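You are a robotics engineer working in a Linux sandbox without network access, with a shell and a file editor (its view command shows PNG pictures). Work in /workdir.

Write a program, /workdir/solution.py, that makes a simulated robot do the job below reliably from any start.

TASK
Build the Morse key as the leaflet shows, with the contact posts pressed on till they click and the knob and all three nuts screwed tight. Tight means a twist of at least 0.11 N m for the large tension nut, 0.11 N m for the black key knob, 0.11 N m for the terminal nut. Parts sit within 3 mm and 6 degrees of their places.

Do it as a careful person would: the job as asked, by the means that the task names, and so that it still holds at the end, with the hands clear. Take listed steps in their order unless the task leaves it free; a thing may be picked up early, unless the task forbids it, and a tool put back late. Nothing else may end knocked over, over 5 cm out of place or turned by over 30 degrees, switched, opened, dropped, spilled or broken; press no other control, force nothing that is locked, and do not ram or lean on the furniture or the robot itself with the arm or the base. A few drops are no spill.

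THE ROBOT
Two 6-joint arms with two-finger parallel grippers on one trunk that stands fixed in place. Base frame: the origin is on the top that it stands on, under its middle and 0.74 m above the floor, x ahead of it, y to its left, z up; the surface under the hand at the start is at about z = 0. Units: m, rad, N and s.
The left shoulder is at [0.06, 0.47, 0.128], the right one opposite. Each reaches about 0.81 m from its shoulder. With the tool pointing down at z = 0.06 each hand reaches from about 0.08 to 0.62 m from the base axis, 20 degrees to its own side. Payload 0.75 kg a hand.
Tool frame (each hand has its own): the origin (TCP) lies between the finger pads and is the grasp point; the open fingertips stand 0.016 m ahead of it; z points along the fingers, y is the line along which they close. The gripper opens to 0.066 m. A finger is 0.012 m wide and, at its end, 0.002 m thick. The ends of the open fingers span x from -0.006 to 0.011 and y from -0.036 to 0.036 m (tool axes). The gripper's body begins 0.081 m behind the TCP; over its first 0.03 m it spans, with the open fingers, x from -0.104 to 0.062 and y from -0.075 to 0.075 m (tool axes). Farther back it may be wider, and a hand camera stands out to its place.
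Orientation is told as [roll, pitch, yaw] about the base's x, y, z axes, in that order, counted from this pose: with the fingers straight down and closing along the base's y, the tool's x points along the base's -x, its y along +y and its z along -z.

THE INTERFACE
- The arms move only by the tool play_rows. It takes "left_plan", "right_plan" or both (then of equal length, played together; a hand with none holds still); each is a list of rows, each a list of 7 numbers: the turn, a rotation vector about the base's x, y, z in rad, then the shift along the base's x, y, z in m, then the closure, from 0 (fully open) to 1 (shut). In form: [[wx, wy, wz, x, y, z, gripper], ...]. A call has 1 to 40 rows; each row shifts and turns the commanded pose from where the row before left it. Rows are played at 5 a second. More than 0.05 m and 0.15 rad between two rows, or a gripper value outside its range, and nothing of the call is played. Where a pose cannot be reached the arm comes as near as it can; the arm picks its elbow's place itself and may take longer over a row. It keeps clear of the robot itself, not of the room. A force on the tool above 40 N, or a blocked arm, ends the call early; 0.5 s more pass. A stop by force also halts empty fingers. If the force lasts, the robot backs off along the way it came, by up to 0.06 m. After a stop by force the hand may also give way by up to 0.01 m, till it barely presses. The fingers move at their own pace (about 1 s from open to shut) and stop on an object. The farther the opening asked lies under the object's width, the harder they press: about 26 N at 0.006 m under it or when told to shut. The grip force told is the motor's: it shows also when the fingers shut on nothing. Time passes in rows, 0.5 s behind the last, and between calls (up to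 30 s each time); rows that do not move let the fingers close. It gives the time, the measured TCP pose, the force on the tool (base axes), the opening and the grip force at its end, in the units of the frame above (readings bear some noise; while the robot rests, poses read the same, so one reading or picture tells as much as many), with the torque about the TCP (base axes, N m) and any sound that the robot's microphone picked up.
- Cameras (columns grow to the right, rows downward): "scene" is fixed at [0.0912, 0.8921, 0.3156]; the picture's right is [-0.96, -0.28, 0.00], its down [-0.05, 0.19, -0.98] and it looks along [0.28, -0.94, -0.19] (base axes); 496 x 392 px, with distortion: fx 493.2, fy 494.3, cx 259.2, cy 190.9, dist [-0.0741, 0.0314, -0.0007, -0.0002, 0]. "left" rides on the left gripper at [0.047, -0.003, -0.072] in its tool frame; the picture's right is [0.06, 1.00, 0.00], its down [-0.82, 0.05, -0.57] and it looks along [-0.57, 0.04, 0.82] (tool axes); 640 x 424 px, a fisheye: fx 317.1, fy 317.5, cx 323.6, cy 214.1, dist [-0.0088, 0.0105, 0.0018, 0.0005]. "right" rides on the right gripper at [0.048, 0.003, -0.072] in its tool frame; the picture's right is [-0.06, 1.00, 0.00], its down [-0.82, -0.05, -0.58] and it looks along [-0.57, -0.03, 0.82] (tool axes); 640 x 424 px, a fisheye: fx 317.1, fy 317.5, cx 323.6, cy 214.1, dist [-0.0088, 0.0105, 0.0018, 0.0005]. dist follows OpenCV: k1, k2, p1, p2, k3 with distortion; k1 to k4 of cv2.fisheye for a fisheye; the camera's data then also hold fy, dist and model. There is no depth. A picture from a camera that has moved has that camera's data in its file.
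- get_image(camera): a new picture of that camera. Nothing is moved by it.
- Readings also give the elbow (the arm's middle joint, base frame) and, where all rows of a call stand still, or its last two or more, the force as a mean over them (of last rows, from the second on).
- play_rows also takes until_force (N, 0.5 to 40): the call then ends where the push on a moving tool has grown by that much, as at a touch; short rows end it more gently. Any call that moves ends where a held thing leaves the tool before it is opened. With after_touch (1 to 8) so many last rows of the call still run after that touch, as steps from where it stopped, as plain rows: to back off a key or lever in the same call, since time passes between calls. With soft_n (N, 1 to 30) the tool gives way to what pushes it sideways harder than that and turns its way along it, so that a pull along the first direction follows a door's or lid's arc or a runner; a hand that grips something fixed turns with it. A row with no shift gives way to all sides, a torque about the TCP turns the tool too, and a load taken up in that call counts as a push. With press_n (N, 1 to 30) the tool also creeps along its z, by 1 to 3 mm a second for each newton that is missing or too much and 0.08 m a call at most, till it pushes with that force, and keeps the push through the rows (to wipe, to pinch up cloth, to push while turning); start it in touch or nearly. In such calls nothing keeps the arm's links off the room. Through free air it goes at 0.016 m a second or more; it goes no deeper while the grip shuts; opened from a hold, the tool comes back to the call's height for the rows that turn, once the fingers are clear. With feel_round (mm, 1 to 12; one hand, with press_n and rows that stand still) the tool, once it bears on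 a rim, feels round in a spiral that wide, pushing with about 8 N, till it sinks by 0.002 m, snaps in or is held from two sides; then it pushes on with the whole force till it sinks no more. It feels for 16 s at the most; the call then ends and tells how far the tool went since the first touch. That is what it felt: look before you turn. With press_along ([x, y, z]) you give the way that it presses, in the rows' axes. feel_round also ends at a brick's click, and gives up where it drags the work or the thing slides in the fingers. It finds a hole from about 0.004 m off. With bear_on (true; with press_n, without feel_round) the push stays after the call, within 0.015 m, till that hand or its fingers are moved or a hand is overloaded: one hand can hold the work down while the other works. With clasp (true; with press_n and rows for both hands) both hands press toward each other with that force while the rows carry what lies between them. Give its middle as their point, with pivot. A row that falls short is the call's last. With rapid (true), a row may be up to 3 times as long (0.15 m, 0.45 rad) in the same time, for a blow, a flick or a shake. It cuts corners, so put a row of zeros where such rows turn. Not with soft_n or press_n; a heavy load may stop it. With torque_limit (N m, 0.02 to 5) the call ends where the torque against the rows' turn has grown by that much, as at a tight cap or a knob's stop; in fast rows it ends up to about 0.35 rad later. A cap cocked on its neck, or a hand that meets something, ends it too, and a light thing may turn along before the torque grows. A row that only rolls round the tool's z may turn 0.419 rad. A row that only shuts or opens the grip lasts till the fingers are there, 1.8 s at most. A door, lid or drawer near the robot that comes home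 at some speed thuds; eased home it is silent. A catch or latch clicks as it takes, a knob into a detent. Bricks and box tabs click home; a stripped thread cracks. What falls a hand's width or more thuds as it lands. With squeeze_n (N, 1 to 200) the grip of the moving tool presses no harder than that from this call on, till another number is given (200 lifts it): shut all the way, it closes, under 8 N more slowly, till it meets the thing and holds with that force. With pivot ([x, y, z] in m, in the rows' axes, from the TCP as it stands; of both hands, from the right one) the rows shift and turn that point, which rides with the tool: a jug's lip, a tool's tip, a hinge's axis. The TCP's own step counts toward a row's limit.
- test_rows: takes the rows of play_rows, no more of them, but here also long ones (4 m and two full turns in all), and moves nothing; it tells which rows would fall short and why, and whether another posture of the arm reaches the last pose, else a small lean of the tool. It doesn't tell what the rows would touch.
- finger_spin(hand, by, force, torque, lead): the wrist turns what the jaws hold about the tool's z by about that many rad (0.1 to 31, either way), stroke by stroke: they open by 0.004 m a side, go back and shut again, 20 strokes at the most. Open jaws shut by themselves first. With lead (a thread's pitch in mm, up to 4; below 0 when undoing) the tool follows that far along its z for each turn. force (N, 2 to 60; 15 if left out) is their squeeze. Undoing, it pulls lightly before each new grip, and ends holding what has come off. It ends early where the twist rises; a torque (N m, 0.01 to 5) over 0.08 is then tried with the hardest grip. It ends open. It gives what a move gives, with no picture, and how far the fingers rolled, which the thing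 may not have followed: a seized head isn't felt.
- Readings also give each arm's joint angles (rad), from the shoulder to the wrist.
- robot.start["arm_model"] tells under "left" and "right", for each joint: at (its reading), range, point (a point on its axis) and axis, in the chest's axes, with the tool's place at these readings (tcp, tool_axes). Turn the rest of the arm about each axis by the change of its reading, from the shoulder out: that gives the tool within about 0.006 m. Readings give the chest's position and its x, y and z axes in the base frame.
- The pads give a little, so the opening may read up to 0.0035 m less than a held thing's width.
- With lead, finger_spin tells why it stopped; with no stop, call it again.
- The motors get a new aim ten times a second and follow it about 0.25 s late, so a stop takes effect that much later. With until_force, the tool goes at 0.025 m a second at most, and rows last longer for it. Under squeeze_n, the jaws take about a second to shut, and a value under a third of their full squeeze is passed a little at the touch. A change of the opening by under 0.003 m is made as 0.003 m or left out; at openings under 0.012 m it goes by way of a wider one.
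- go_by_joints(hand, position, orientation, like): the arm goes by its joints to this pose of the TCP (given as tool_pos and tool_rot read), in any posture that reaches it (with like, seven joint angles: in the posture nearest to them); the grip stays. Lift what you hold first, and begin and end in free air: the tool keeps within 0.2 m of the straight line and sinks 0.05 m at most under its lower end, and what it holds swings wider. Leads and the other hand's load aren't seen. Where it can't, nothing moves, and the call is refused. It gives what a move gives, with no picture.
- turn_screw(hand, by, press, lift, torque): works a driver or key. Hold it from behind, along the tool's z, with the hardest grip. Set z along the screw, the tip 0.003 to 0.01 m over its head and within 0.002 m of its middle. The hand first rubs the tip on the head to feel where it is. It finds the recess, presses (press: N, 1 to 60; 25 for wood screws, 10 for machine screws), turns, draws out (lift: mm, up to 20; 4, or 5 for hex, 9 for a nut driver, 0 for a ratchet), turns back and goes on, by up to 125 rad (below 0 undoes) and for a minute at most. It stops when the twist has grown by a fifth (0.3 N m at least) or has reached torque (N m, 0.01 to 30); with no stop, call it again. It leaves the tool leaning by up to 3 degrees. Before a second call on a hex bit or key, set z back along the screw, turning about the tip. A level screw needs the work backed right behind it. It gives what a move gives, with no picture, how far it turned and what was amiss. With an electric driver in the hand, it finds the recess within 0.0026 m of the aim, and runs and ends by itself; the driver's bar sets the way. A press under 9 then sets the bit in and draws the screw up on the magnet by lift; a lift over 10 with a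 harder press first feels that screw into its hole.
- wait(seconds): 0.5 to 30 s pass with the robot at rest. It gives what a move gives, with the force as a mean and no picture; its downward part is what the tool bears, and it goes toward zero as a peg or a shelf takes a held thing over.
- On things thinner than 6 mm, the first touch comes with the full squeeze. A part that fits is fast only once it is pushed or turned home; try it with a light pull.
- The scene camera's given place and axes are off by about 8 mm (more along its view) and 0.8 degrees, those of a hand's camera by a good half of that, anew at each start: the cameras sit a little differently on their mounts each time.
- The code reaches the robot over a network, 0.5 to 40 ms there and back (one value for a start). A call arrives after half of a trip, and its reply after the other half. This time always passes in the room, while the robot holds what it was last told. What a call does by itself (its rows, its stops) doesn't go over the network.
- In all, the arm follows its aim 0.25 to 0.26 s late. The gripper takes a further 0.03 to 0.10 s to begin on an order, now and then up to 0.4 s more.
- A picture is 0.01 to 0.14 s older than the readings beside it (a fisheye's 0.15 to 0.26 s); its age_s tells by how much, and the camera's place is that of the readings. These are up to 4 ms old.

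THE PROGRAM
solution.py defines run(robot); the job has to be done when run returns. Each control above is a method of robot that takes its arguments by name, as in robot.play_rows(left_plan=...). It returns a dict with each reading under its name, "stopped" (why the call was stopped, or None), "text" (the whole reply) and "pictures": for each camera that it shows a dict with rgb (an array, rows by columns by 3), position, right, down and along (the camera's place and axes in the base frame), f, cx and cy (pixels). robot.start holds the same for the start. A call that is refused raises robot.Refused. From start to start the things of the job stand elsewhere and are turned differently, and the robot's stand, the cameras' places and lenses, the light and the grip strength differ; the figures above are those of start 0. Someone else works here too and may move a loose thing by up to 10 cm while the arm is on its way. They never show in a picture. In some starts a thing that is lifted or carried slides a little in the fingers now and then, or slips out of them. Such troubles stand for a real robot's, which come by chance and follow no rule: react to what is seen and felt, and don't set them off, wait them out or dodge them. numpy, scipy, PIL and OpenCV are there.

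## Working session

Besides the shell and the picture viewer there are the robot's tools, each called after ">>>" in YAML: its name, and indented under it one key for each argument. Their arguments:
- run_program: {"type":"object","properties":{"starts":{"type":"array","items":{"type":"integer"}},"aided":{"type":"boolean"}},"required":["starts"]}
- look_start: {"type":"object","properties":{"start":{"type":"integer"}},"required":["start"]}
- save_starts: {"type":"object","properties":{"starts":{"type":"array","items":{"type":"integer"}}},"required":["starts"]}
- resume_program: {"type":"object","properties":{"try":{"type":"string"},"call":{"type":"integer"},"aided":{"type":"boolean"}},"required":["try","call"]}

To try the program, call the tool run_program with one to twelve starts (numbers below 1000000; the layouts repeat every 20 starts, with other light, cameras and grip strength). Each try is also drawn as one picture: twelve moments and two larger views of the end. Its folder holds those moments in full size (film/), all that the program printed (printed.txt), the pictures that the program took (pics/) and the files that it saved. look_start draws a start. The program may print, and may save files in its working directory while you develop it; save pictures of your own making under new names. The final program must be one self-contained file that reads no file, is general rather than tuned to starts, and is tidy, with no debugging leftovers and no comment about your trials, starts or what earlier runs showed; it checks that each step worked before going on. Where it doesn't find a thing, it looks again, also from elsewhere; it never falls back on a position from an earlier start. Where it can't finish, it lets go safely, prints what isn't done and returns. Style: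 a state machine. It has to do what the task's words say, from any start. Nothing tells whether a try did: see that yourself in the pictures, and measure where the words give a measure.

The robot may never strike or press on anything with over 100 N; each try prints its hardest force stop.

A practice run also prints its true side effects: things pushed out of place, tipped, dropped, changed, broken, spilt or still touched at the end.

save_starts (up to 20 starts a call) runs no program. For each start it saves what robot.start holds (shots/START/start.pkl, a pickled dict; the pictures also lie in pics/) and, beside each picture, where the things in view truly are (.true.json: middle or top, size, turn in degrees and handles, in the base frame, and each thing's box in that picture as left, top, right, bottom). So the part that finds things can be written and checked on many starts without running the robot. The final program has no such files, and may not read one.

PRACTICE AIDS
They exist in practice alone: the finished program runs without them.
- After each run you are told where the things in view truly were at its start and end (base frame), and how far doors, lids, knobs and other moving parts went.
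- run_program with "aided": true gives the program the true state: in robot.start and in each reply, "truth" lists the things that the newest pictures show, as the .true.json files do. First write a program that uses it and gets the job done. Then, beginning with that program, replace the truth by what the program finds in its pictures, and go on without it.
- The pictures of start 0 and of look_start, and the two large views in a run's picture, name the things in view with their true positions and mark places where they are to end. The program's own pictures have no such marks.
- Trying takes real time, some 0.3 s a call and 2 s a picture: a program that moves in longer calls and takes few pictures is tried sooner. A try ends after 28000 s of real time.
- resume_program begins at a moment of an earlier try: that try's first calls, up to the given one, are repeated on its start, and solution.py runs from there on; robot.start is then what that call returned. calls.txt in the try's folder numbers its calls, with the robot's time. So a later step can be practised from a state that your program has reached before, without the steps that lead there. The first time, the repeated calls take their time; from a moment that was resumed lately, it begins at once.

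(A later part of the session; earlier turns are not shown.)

View /workdir/tmp/rev.png

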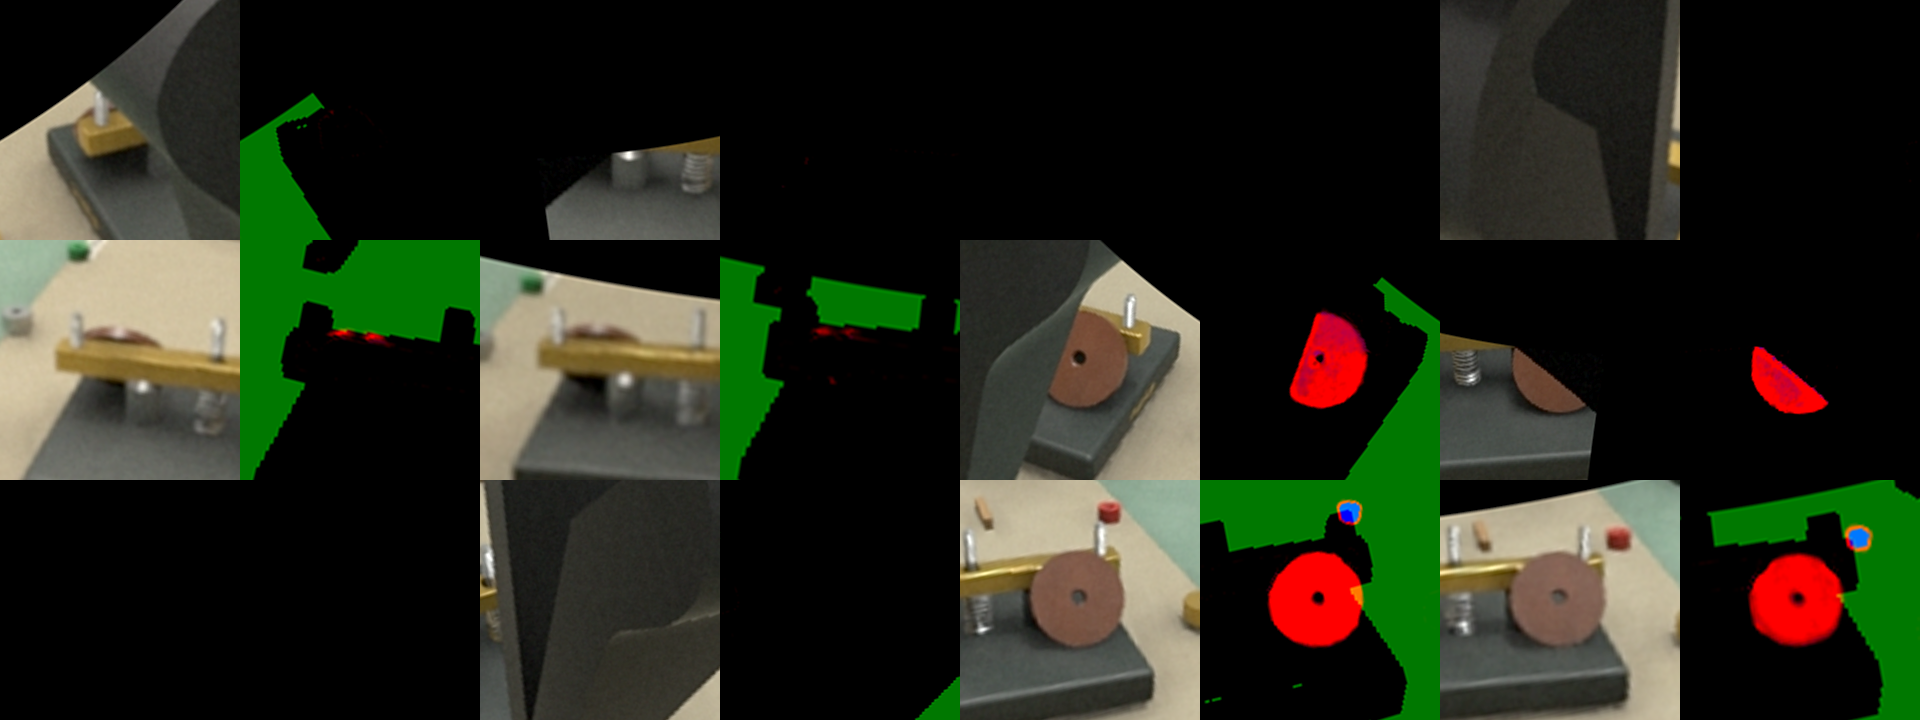

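```bash
cd /workdir && wc -l src/*.py && cat src/l_job.py
```

```text
   111 src/a_basics.py
   104 src/b_shapes.py
   156 src/c_vision.py
    67 src/d_arm.py
   125 src/e_kit.py
   340 src/f_hand.py
    69 src/g_scene.py
   290 src/h_parts.py
   115 src/i_room.py
   196 src/j_plan.py
   173 src/k_bench.py
   510 src/l_job.py
  2256 total
# --------------------------------------------------------------------------
# The job
# --------------------------------------------------------------------------

SIDES = {"left": 1, "right": -1}
OVERVIEWS = [(0.27, 0.22, 0.28), (0.22, 0.18, 0.34), (0.33, 0.2, 0.24)]
# Where each hand surveys its half of the board: x, y, yaw and the fingers' opening.
SURVEY = [(-0.13, 0.17, 0, OPEN), (-0.01, 0.17, 0, 0.04), (0.11, 0.17, 0, OPEN),
          (0, 0.07, -1.57, 0.02), (0, 0.19, -1.57, OPEN), (0, 0.31, -1.57, OPEN)]
SURVEY_SHIFTS = [(0, 0, 0.15), (0.02, 0.05, 0.13), (-0.02, -0.04, 0.17)]
MOST_SETBACKS, MOST_PASSES = 20, 14
TRIES_ASIDE = np.array([0 * X, 0 * X, X, -X, Y, -Y]) * 1.2 * MM
FINGERTIPS, SPINNING_PADS, TIGHTENING_PADS = np.array([(3.2, 0, 16), (0.7, 0, 12.5), (2, 0, 12.5)]) * MM
ON_SEAT = np.array([1.5 * DEG, 1.5 * DEG, 2 * DEG, 0.7 * MM, 0.7 * MM, 1.5 * MM])
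ON_THREAD = np.array([0.5 * DEG, 0.5 * DEG, 0.5 * DEG, MM, MM, 0.3 * MM])
ADVANCE, STROKE, PIECE, FREE_MARGIN = 0.8 * MM / math.tau, 2.8, 0.41, 7.0
TIGHT, SEATED, FREE_TWIST, HARDEST_PUSH = 0.11, 0.07, 0.04, 30.0


class State(enum.Enum):
    (LOCATE, SURVEY, CHOOSE, INSPECT, PLAN, PICK, CARRY, SET_DOWN, INSERT, CHECK, PRESS, APPROACH, SCREW, TIGHTEN,
     FINISH, RECOVER, GIVE_UP, END) = range(18)


class Job:
    """The state machine: each state is a method that returns the next state."""

    def __init__(self, robot):
        self.robot, self.calibration = robot, Calibration()
        self.hands = [Hand(robot, side, self.calibration) for side in SIDES]
        self.bench = Bench(self.calibration, self.hands)
        self.random = np.random.default_rng(0)
        self.state, self.surveys, self.overviews = State.LOCATE, 0, []
        self.hand = self.spot = self.move = self.held = self.trouble = None
        self.begin_step()

    def advance(self):
        if self.setbacks > MOST_SETBACKS and self.held is None:
            self.state = State.GIVE_UP
        try:
            self.state = getattr(self, self.state.name.lower())()
        except Exception as error:
            self.state = self.mishap(error)

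    def mishap(self, error):
        """The state to go on with after a refused call or a failed computation."""
        if self.state in (State.FINISH, State.GIVE_UP):
            return State.END
        if self.state is State.RECOVER:
            self.held, self.setbacks = None, MOST_SETBACKS
        return self.setback(f"was held up by an error: {error}", State.RECOVER)

    def begin_step(self):
        self.setbacks = self.setbacks_at_survey = self.passes = self.misses = 0
        self.height, self.tight = None, False
        self.turned, self.twists = 0.0, []
        for hand in self.hands:
            hand.clicked = False

    @property
    def done(self):
        return len(self.bench.fitted)

    @property
    def step(self):
        return STEPS[self.done]

    @property
    def kind(self):
        return self.step.kind

    def wanted(self):
        return [step.kind for step in STEPS[self.done:]]

    def on_pin(self):
        """The pose of the part once it has been put on its pin."""
        return shifted(self.bench.seat(self.step), Z * self.height)

    def goal(self):
        """Where the part in hand is to go."""
        return self.bench.seat(self.step) @ self.move.goal if self.move.purpose == FIT else self.move.goal

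    def clicked(self):
        return any(hand.clicked for hand in self.hands)

    def planner(self):
        return Planner(self.hands, self.bench.terrain(self.spot), self.kind, self.bench.seat(self.step), self.step.rise)

    def setback(self, trouble, state):
        self.trouble, self.setbacks = f"the {self.kind.name} {trouble}", self.setbacks + 1
        print(f"Setback: {self.trouble}.")
        return state

    def note_part(self, T):
        """Keep in mind where the part now is; with None, that it lies nowhere."""
        self.bench.spots = [spot for spot in self.bench.spots if spot is not self.spot]
        self.spot = None if T is None else Spot.of_part(self.kind, T)
        self.bench.spots += [self.spot] if self.spot else []

    def park(self, hand):
        place = self.calibration.robot() @ pose((0.27, SIDES[hand.side] * 0.42, 0.2), tool_axes())
        if norm(hand.tool[:3, 3] - place[:3, 3]) > 0.03:
            travel(hand, place, self.bench.terrain())

    def use(self, hand):
        """Work with this hand from now on; the other gets out of the way."""
        if hand is not self.hand:
            self.park(self.hands[1 - self.hands.index(hand)])
        self.hand = hand
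        return hand

    def hover(self, point, gap, rolls):
        """Bring the hand that reaches a point best upright over it, its last joint at the roomiest of these rolls."""
        terrain, options = self.bench.terrain(self.spot), []
        for hand in self.hands:
            tools = np.array([upright_tool(hand, point, roll) for roll in rolls]) @ pose(-PADS)
            costs = hand.strain(tools) + terrain.crowding(tools, *hand_points(gap)) + (hand is not self.hand)
            options.append((costs.min(), hand, tools[costs.argmin()]))
        _, hand, tool = min(options, key=lambda option: option[0])
        self.use(hand).aim_gap(gap)
        travel(hand, shifted(tool, Z * 0.016), self.bench.terrain())
        return hand

    def look_at(self, centre, wish, distance, hands):
        terrain = self.bench.terrain()
        hand, tool = outlook(hands, terrain, centre, wish, distance, self.hand)
        self.use(hand).aim_gap(OPEN)
        travel(hand, tool, terrain)
        return self.bench.study(hand.picture())

    def follow_lever(self, view, part):
        if self.kind in (PLATE, KNOB):
            self.bench.follow_lever(view, [(self.kind.shape, part)])

    def look_at_held(self):
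        """Measure the part in the fingers and its seat from one picture; tells whether the part was made out."""
        view = self.hand.picture()
        support, held = self.hand.fit_held(view, self.kind, self.held)
        if support > 0.33:
            self.held = held
        self.bench.study(view, [(self.kind.shape, self.hand.tool @ self.held)])
        if self.move.purpose == FIT:
            self.follow_lever(view, self.hand.tool @ self.held)
        return support > 0.33

    def let_go(self, clearance=0.0):
        """Open the fingers and draw them back over the part and over what it sits on."""
        self.hand.relax()
        self.hand.grip(self.move.width + NARROW)
        self.held = None
        self.hand.back_off(max(0.025, clearance))

    # ---- Finding things

    def locate(self):
        """Find the board from high above, and each camera's place on its hand."""
        x, y, z = OVERVIEWS[self.setbacks % len(OVERVIEWS)]
        self.calibration.begin((0, 0, 0))
        for hand in sorted(self.hands, key=lambda hand: SIDES[hand.side] * hand.told[1, 3]):
            travel(hand, pose((x, SIDES[hand.side] * y, z), tool_axes()), Terrain([]))
        self.overviews = [hand.picture() for hand in self.hands]
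        for hand, view in zip(self.hands, self.overviews):
            hand.fit_mount([view])
            view.camera = hand.tool @ hand.mount
            hand.mask_fingers(view)
        self.calibration.begin(locate_board(self.overviews))
        if not all([register(view) for view in self.overviews]):
            return self.setback("has no place, as the board was not found", State.LOCATE)
        self.bench.furnish()
        return State.SURVEY

    def survey(self):
        """Look over the whole table and take stock of the loose parts."""
        dx, dy, height = SURVEY_SHIFTS[self.surveys % len(SURVEY_SHIFTS)]
        terrain, views = self.bench.terrain(), list(self.overviews)
        for hand in sorted(self.hands, key=lambda hand: hand is not self.hand):
            side = SIDES[self.use(hand).side]
            for x, y, yaw, gap in SURVEY:
                hand.aim_gap(gap)
                travel(hand, pose((x + dx, side * (y + dy), height), tool_axes(side * yaw)), terrain)
                views.append(hand.picture())
            if self.overviews:
                hand.fit_mount([view for view in views if view.hand is hand], (12, 6, 3))
        for view in views:
            view.hand.mask_fingers(view)
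        for view in views * (2 if self.overviews else 1):
            register(view, self.bench.mounted())
        if self.overviews:
            self.bench.leaflet = find_leaflet(views)
        for view in views:
            self.bench.paint(view)
        self.bench.stray = self.kind if self.surveys else None
        self.bench.take_stock(views, set(self.wanted()))
        self.surveys, self.overviews, self.setbacks_at_survey = self.surveys + 1, [], self.setbacks
        return State.CHOOSE

    def choose(self):
        if self.done == len(STEPS):
            return State.FINISH
        if self.setbacks >= self.setbacks_at_survey + 4 and self.height is None:
            return State.SURVEY
        found = [spot for spot in self.bench.assign(self.wanted()) if spot and spot.kind is self.kind]
        self.spot = max(found, key=lambda spot: (spot.inspected, spot.fits[self.kind][0]), default=None)
        if self.spot is None:
            return self.setback("was not found", State.SURVEY if self.height is None else State.CHECK)
        return State.PLAN if self.spot.inspected else State.INSPECT

    def inspect(self):
        """Make sure what the chosen thing is and how it lies, from close by and from two sides."""
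        spot, views = self.spot, []
        distance = 0.056 + 0.8 * max(0, self.kind.radius - 0.02)
        across = heading(spot.direction + (math.pi / 2 if self.kind is LEVER else 0.5 * self.setbacks))
        for way in (1, -1):
            hands = [self.hand] if views else self.hands
            views.append(self.look_at(spot.centre, way * across + 1.1 * Z, distance, hands))
        if not self.bench.review(spot, views, set(self.wanted()), max(LEAST_SCORE, SURE_SCORE - 0.03 * self.setbacks)):
            self.note_part(None)
        return State.CHOOSE

    # ---- Moving a part

    def plan(self):
        self.passes += 1
        whim = lambda count: self.random.exponential(0.7 * self.setbacks, count)
        self.move = self.planner().plan(self.spot.pose, whim)
        if self.move.hand is None or self.passes > MOST_PASSES:
            self.spot.inspected = False
            return self.setback("could not be brought to its place", State.CHOOSE)
        return State.PICK

    def pick(self):
        move, kind = self.move, self.kind
        hand = self.use(move.hand)
        hand.aim_gap(move.width + move.gap)
        self.spot.inspected = False
        if not travel(hand, backed_off(move.part @ move.hold, 0.03), self.bench.terrain()):
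            return self.setback("could not be reached", State.CHOOSE)
        score, part = confirm(self.bench.study(hand.picture()), kind, move.part)
        if score < LEAST_SCORE:
            return self.setback("was not where it had been seen", State.CHOOSE)
        grasp = part @ move.hold
        hand.drive(hand.line(backed_off(grasp, 0.004), 0.009))
        if hand.settle(grasp, PADS, across=0.7 * MM, height=0.7 * MM, tilt=1.2 * DEG) < 3.5 * MM:
            hand.grip(0)
        if not hand.holds(move.width):
            hand.grip(move.width + move.gap)
            hand.back_off(0.03)
            return self.setback("could not be gripped", State.CHOOSE)
        self.held, self.height, self.misses = between_fingers(kind, inverse(hand.tool) @ part), None, 0
        self.note_part(None)
        hand.back_off(0.015)
        return State.CARRY

    def carry(self):
        """Bring the part over its goal; if it sits otherwise in the fingers than planned, plan anew."""
        hand, move = self.hand, self.move
        over = shifted(self.goal() @ inverse(self.held), Z * (0.012 + self.step.rise * (move.purpose == FIT)))
        load = apply(self.held, self.kind.points)
        arrived = hand.holds(move.width) and travel(hand, over, self.bench.terrain(), load)
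        if not hand.holds(move.width):
            self.held = None
            hand.back_off(0.02)
            return self.setback("slipped from the fingers", State.SURVEY)
        seen = self.look_at_held()
        change = step_between(pose(PADS), self.held @ move.hold @ pose(PADS))
        if move.purpose == FIT and not (seen and arrived):
            return self.reroute("could not be lined up over its pin", False)
        if (norm(change[:3]) > 7 * DEG or norm(change[3:]) > 0.004 or not arrived) and self.setbacks <= MOST_SETBACKS:
            return self.reroute("slid in the fingers", seen)
        return State.INSERT if move.purpose == FIT else State.SET_DOWN

    def reroute(self, trouble, may_fit):
        """Find another goal for the part in hand; with none, it is put down as planned or back where it was."""
        old, move = self.move, self.move._replace(hold=inverse(self.held))
        self.move = self.planner().plan_on(move, may_fit)
        if self.move.hand is None:
            goal = (old.part if old.purpose == FIT else old.goal) @ old.hold @ self.held
            sunk = BOARD_TOP - apply(goal, self.kind.shape.corners)[:, 2].min()
            self.move = move._replace(goal=shifted(goal, Z * max(0, sunk)), purpose=LAY)
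        return self.setback(trouble, State.CARRY)

    def set_down(self):
        hand, goal = self.hand, self.goal()
        tool = goal @ inverse(self.held)
        hand.drive(hand.line(shifted(tool, Z * 0.004), 0.005))
        hand.settle(shifted(tool, Z * 0.003), PADS, across=2 * MM, height=1.5 * MM, tilt=1.2 * DEG, tries=3)
        hand.dip(shifted(tool, -Z * MM), 2)
        shift = (hand.tool @ self.held - goal)[:3, 3] * (1, 1, 0)
        self.let_go()
        self.note_part(shifted(goal, shift + Z * (BOARD_TOP - apply(goal, self.kind.shape.corners)[:, 2].min())))
        self.spot.inspected = self.move.purpose == STAND and not self.setbacks
        return State.CHOOSE

    # ---- Fitting a part

    def insert(self):
        """Set the part's hole over the pin's tip, enter it, and lower the part to its seat or to the thread."""
        hand, step = self.hand, self.step
        aside = hand.tool[:3, :3] @ TRIES_ASIDE[self.misses % len(TRIES_ASIDE)] * (1, 1, 0)
        tool_at = lambda height: shifted(self.goal() @ inverse(self.held), aside + Z * height)
        hand.drive(hand.line(tool_at(step.rise + 0.004), 0.005))
        hand.settle(tool_at(step.rise + 0.003), self.held[:3, 3], across=MM, height=1.5 * MM, tries=3)
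        self.look_at_held()
        on_tip = tool_at(step.rise)
        hand.settle(hand.raised(on_tip, 0.0025), self.held[:3, 3], height=1.2 * MM)
        hand.dip(shifted(on_tip, -Z * 0.004), 2)
        for radius in (0.003, 0.0042):
            if not hand.stopped and hand.above(on_tip) > -2 * MM:
                hand.stir(radius)
        depth = -hand.above(on_tip) - self.pin_sunk()
        entered = depth > 2 * MM and norm(((hand.tool - on_tip) @ self.held)[:2, 3]) < 4 * MM
        if entered and self.kind is PLATE:
            hand.lower(tool_at(0.004))
        elif entered:
            pace, sway = (MM, 4.5 * DEG) if self.kind is LEVER else (4 * MM, 0)
            hand.lower(tool_at(step.thread - 0.5 * MM), 4, pace, sway)
        self.calibration.doubt_base()
        if not entered and hand.holds(self.kind.width):
            self.misses += 1
            hand.drive(hand.line(tool_at(step.rise + 0.008), 0.005))
            self.look_at_held()
            if self.misses >= len(TRIES_ASIDE) or self.setbacks > MOST_SETBACKS:
                return self.reroute("did not go onto its pin", False)
            return self.setback("did not go onto its pin", State.INSERT)
        self.height, self.turned = step.thread, 0.0
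        self.note_part(self.on_pin())
        if self.kind is POST and hand.holds(POST.width):
            self.bear_down(tool_at(0))
        self.let_go(step.rise - step.thread - self.kind.heights[0] + 0.016)
        return State.CHECK

    def pin_sunk(self):
        """How far the pin has given way under the part; only the stud of the still loose lever can."""
        if self.kind is not PLATE:
            return 0.0
        screens = [(PLATE.shape, self.hand.tool @ self.held)]
        return self.bench.stud_sunk(self.bench.study(self.hand.picture(), screens), screens)

    def sight(self, around):
        """The edges' support and the pose of the part on its pin, from one picture taken aslant."""
        kind, expected = self.kind, self.on_pin()
        toward_camera = unit((self.hand.tool @ self.hand.mount - expected)[:3, 3] * (1, 1, 0))
        wish = about(2, around) @ (expected[:3, 1] if kind is LEVER else toward_camera) + Z
        hands = self.hands if around else [self.hand]
        view = self.look_at(apply(expected, kind.middle), wish, 0.06 + 0.5 * kind.radius, hands)
        self.follow_lever(view, expected)
        seat = self.bench.seat(self.step)
        starts = [self.on_pin()] + [shifted(seat, Z * height) for height in np.arange(0, self.step.rise + 0.003, 0.003)]
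        if kind is LEVER:
            starts += [seat @ pose(Z * 0.009, about(1, pitch * DEG)) for pitch in (-13, 13)]
        trials = [fit_part([view], kind, start, ON_SEAT, (7, 3), self.bench.mounted()) for start in starts]
        part, _, support = max(trials, key=lambda trial: trial[2] + 0.08 * (trial is trials[0]))
        return support, part

    def check(self):
        """See how the part sits on its pin, in doubt from a second side too, and go on with what it still needs."""
        step, kind = self.step, self.kind
        self.note_part(self.on_pin())
        support, part = self.sight(0.9 * self.setbacks * (kind is not LEVER))
        if support < 0.5 or abs(part[2, 3] - self.on_pin()[2, 3]) > 2 * MM:
            support, part = max((support, part), self.sight(2.2), key=lambda sighting: sighting[0])
        if support < 0.4:
            self.note_part(None)
            return self.setback("was not seen on its pin", State.SURVEY)
        if abs(part[2, 3] - self.on_pin()[2, 3]) > 2 * MM:
            self.height, self.tight = max(0.0, part[2, 3] - self.bench.seat(step)[2, 3]), False
        self.note_part(part)
        if kind is POST and not self.clicked():
            return self.setback("did not click", State.PRESS)
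        if step.thread and not self.tight:
            return State.APPROACH
        if self.height > 2.5 * MM:
            return self.setback("does not sit down on its seat", State.PLAN)
        self.note_part(None)
        self.bench.add_fitted(step, part)
        self.begin_step()
        return State.CHOOSE

    def press(self):
        """Press the post home with the shut fingertips."""
        hand = self.hover(apply(self.on_pin(), Z * (POST.height + 0.003)), 0, (-2, -1, 0, 1, 2))
        self.bench.study(hand.picture())
        top = shifted(hand.tool, apply(self.on_pin(), Z * POST.height) - apply(hand.tool, FINGERTIPS))
        hand.drive(hand.line(shifted(top, Z * 0.007), 0.006))
        hand.settle(hand.raised(top, 0.005), FINGERTIPS, height=1.5 * MM)
        hand.dip(top)
        self.bear_down(top)
        hand.relax()
        hand.back_off(0.025)
        return State.CHECK

    def bear_down(self, home):
        """Push ever harder, till the post clicks or the fingers slide off."""
        hand = self.hand
        for _ in range(12):
            if not (self.clicked() or hand.stopped or hand.above(home) < -0.003 or hand.lift > HARDEST_PUSH):
                hand.push(4.5)
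        self.calibration.doubt_base()

    # ---- Screwing

    def approach(self):
        self.hover(apply(self.on_pin(), Z * self.kind.heights[0]), self.kind.width + ROOMY, [-STROKE])
        return State.SCREW

    def take_hold(self, roll, pads):
        """Grip the threaded part at this point of the pads, with the wrist's last joint at roll."""
        hand, kind = self.hand, self.kind
        hand.roll(roll - hand.q[5])
        view = self.bench.study(hand.picture(), [(kind.shape, self.on_pin())])
        self.follow_lever(view, self.on_pin())
        part, _, support = fit_part([view], kind, self.on_pin(), ON_THREAD, (10, 5, 3), self.bench.mounted())
        grip = apply(part if support > 0.35 else self.on_pin(), Z * kind.heights[0])
        tool = upright_tool(hand, grip, roll) @ pose(-pads)
        if hand.settle(tool, pads, across=0.6 * MM, tilt=1.2 * DEG) > 2.5 * MM:
            hand.settle(tool, pads, across=MM, height=2 * MM, tilt=2 * DEG)
        miss = apply(tool, pads) - apply(hand.tool, pads)
        if norm(miss[:2]) < 2.2 * MM and abs(miss[2]) < 3 * MM:
            hand.grip(0)
        self.calibration.doubt_base()
        return hand.holds(kind.width, 1.9 * MM)

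    def release(self):
        self.hand.grip(self.kind.width + ROOMY)
        self.hand.relax()

    def stop_screwing(self, trouble):
        self.release()
        self.hand.back_off(0.025)
        return self.setback(trouble, State.CHECK)

    def twist(self, by):
        """Turn the gripped part; returns the twist that it took beyond the wrist's own friction."""
        before = self.hand.q[5]
        self.hand.roll(by)
        self.turned += self.hand.q[5] - before
        self.height = max(0.0, min(self.height, self.step.thread) - ADVANCE * (self.hand.q[5] - before))
        return self.hand.twist - FREE_TWIST

    def screw(self):
        """One stroke: at one go where the thread surely runs free, else in pieces, feeling for the seat."""
        hand, thread, seated = self.hand, self.step.thread, False
        if self.turned > thread / ADVANCE + 3 * math.tau:
            self.turned -= 2 * math.tau
            return self.stop_screwing("did not come to its seat")
        if not self.take_hold(-STROKE, SPINNING_PADS):
            return self.stop_screwing("could not be gripped for screwing")
        if self.height > thread - ADVANCE * math.tau:
            hand.dip(shifted(hand.tool, -Z * (0.002 + max(0, self.height - thread))))
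        while hand.q[5] < STROKE - 0.1 and not (seated or hand.stopped) and hand.holds(self.kind.width):
            to_go = thread / ADVANCE - self.turned
            self.twists = [self.twist(min(STROKE - hand.q[5], max(PIECE, to_go - FREE_MARGIN)))]
            seated = self.twists[0] > (SEATED if to_go < math.pi else 2 * SEATED)
        if hand.stopped:
            return self.stop_screwing("jammed")
        self.release()
        return State.TIGHTEN if seated else State.SCREW

    def tighten(self):
        """One short stroke with a fresh grip. The twist reads unsteadily, so its two highest readings count."""
        hand = self.hand
        if not self.take_hold(min(hand.q[5], STROKE - PIECE), TIGHTENING_PADS):
            return self.stop_screwing("could not be gripped for tightening")
        self.twists.append(self.twist(PIECE))
        self.release()
        strokes, twist = len(self.twists) - 1, np.mean(sorted(self.twists)[-2:])
        self.tight = twist > TIGHT + np.interp(strokes, (1, 2, 9), (0.12, 0.045, 0.02))
        if self.tight:
            print(f"The {self.kind.name} is tight: {twist:.2f} N m after {self.turned / math.tau:.1f} turns.")
            self.height = 0.0
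            hand.back_off(0.025)
            return State.CHECK
        if strokes > 1 and np.mean(self.twists) < 0.8 * SEATED:
            return State.SCREW
        return State.TIGHTEN if strokes < 12 else self.stop_screwing("could not be made tight")

    # ---- Ending

    def finish(self):
        self.park(self.hand)
        print("The Morse key is built.")
        return State.END

    def recover(self):
        """Put a held part down right where it is, draw the hand back and look round afresh."""
        hand = self.hand
        if self.held is not None:
            points = apply(hand.tool @ self.held, self.kind.points)
            hand.lower(shifted(hand.tool, Z * (self.bench.terrain().under(points) - points[:, 2]).max()))
            self.let_go()
        elif hand is not None:
            hand.grip(hand.gap + NARROW)
            hand.back_off(0.03)
        if self.bench.room is None:
            return State.LOCATE
        return State.SURVEY if self.height is None else State.CHECK

    def give_up(self):
        """Draw the hands away, which hold nothing by now, and tell what is left."""
        print(f"Not done: {', '.join(kind.name for kind in self.wanted())} ({self.trouble}).")
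        if self.hand is not None:
            self.hand.back_off(0.03)
            self.park(self.hand)
        return State.END


def run(robot):
    job = Job(robot)
    while job.state is not State.END:
        job.advance()
```

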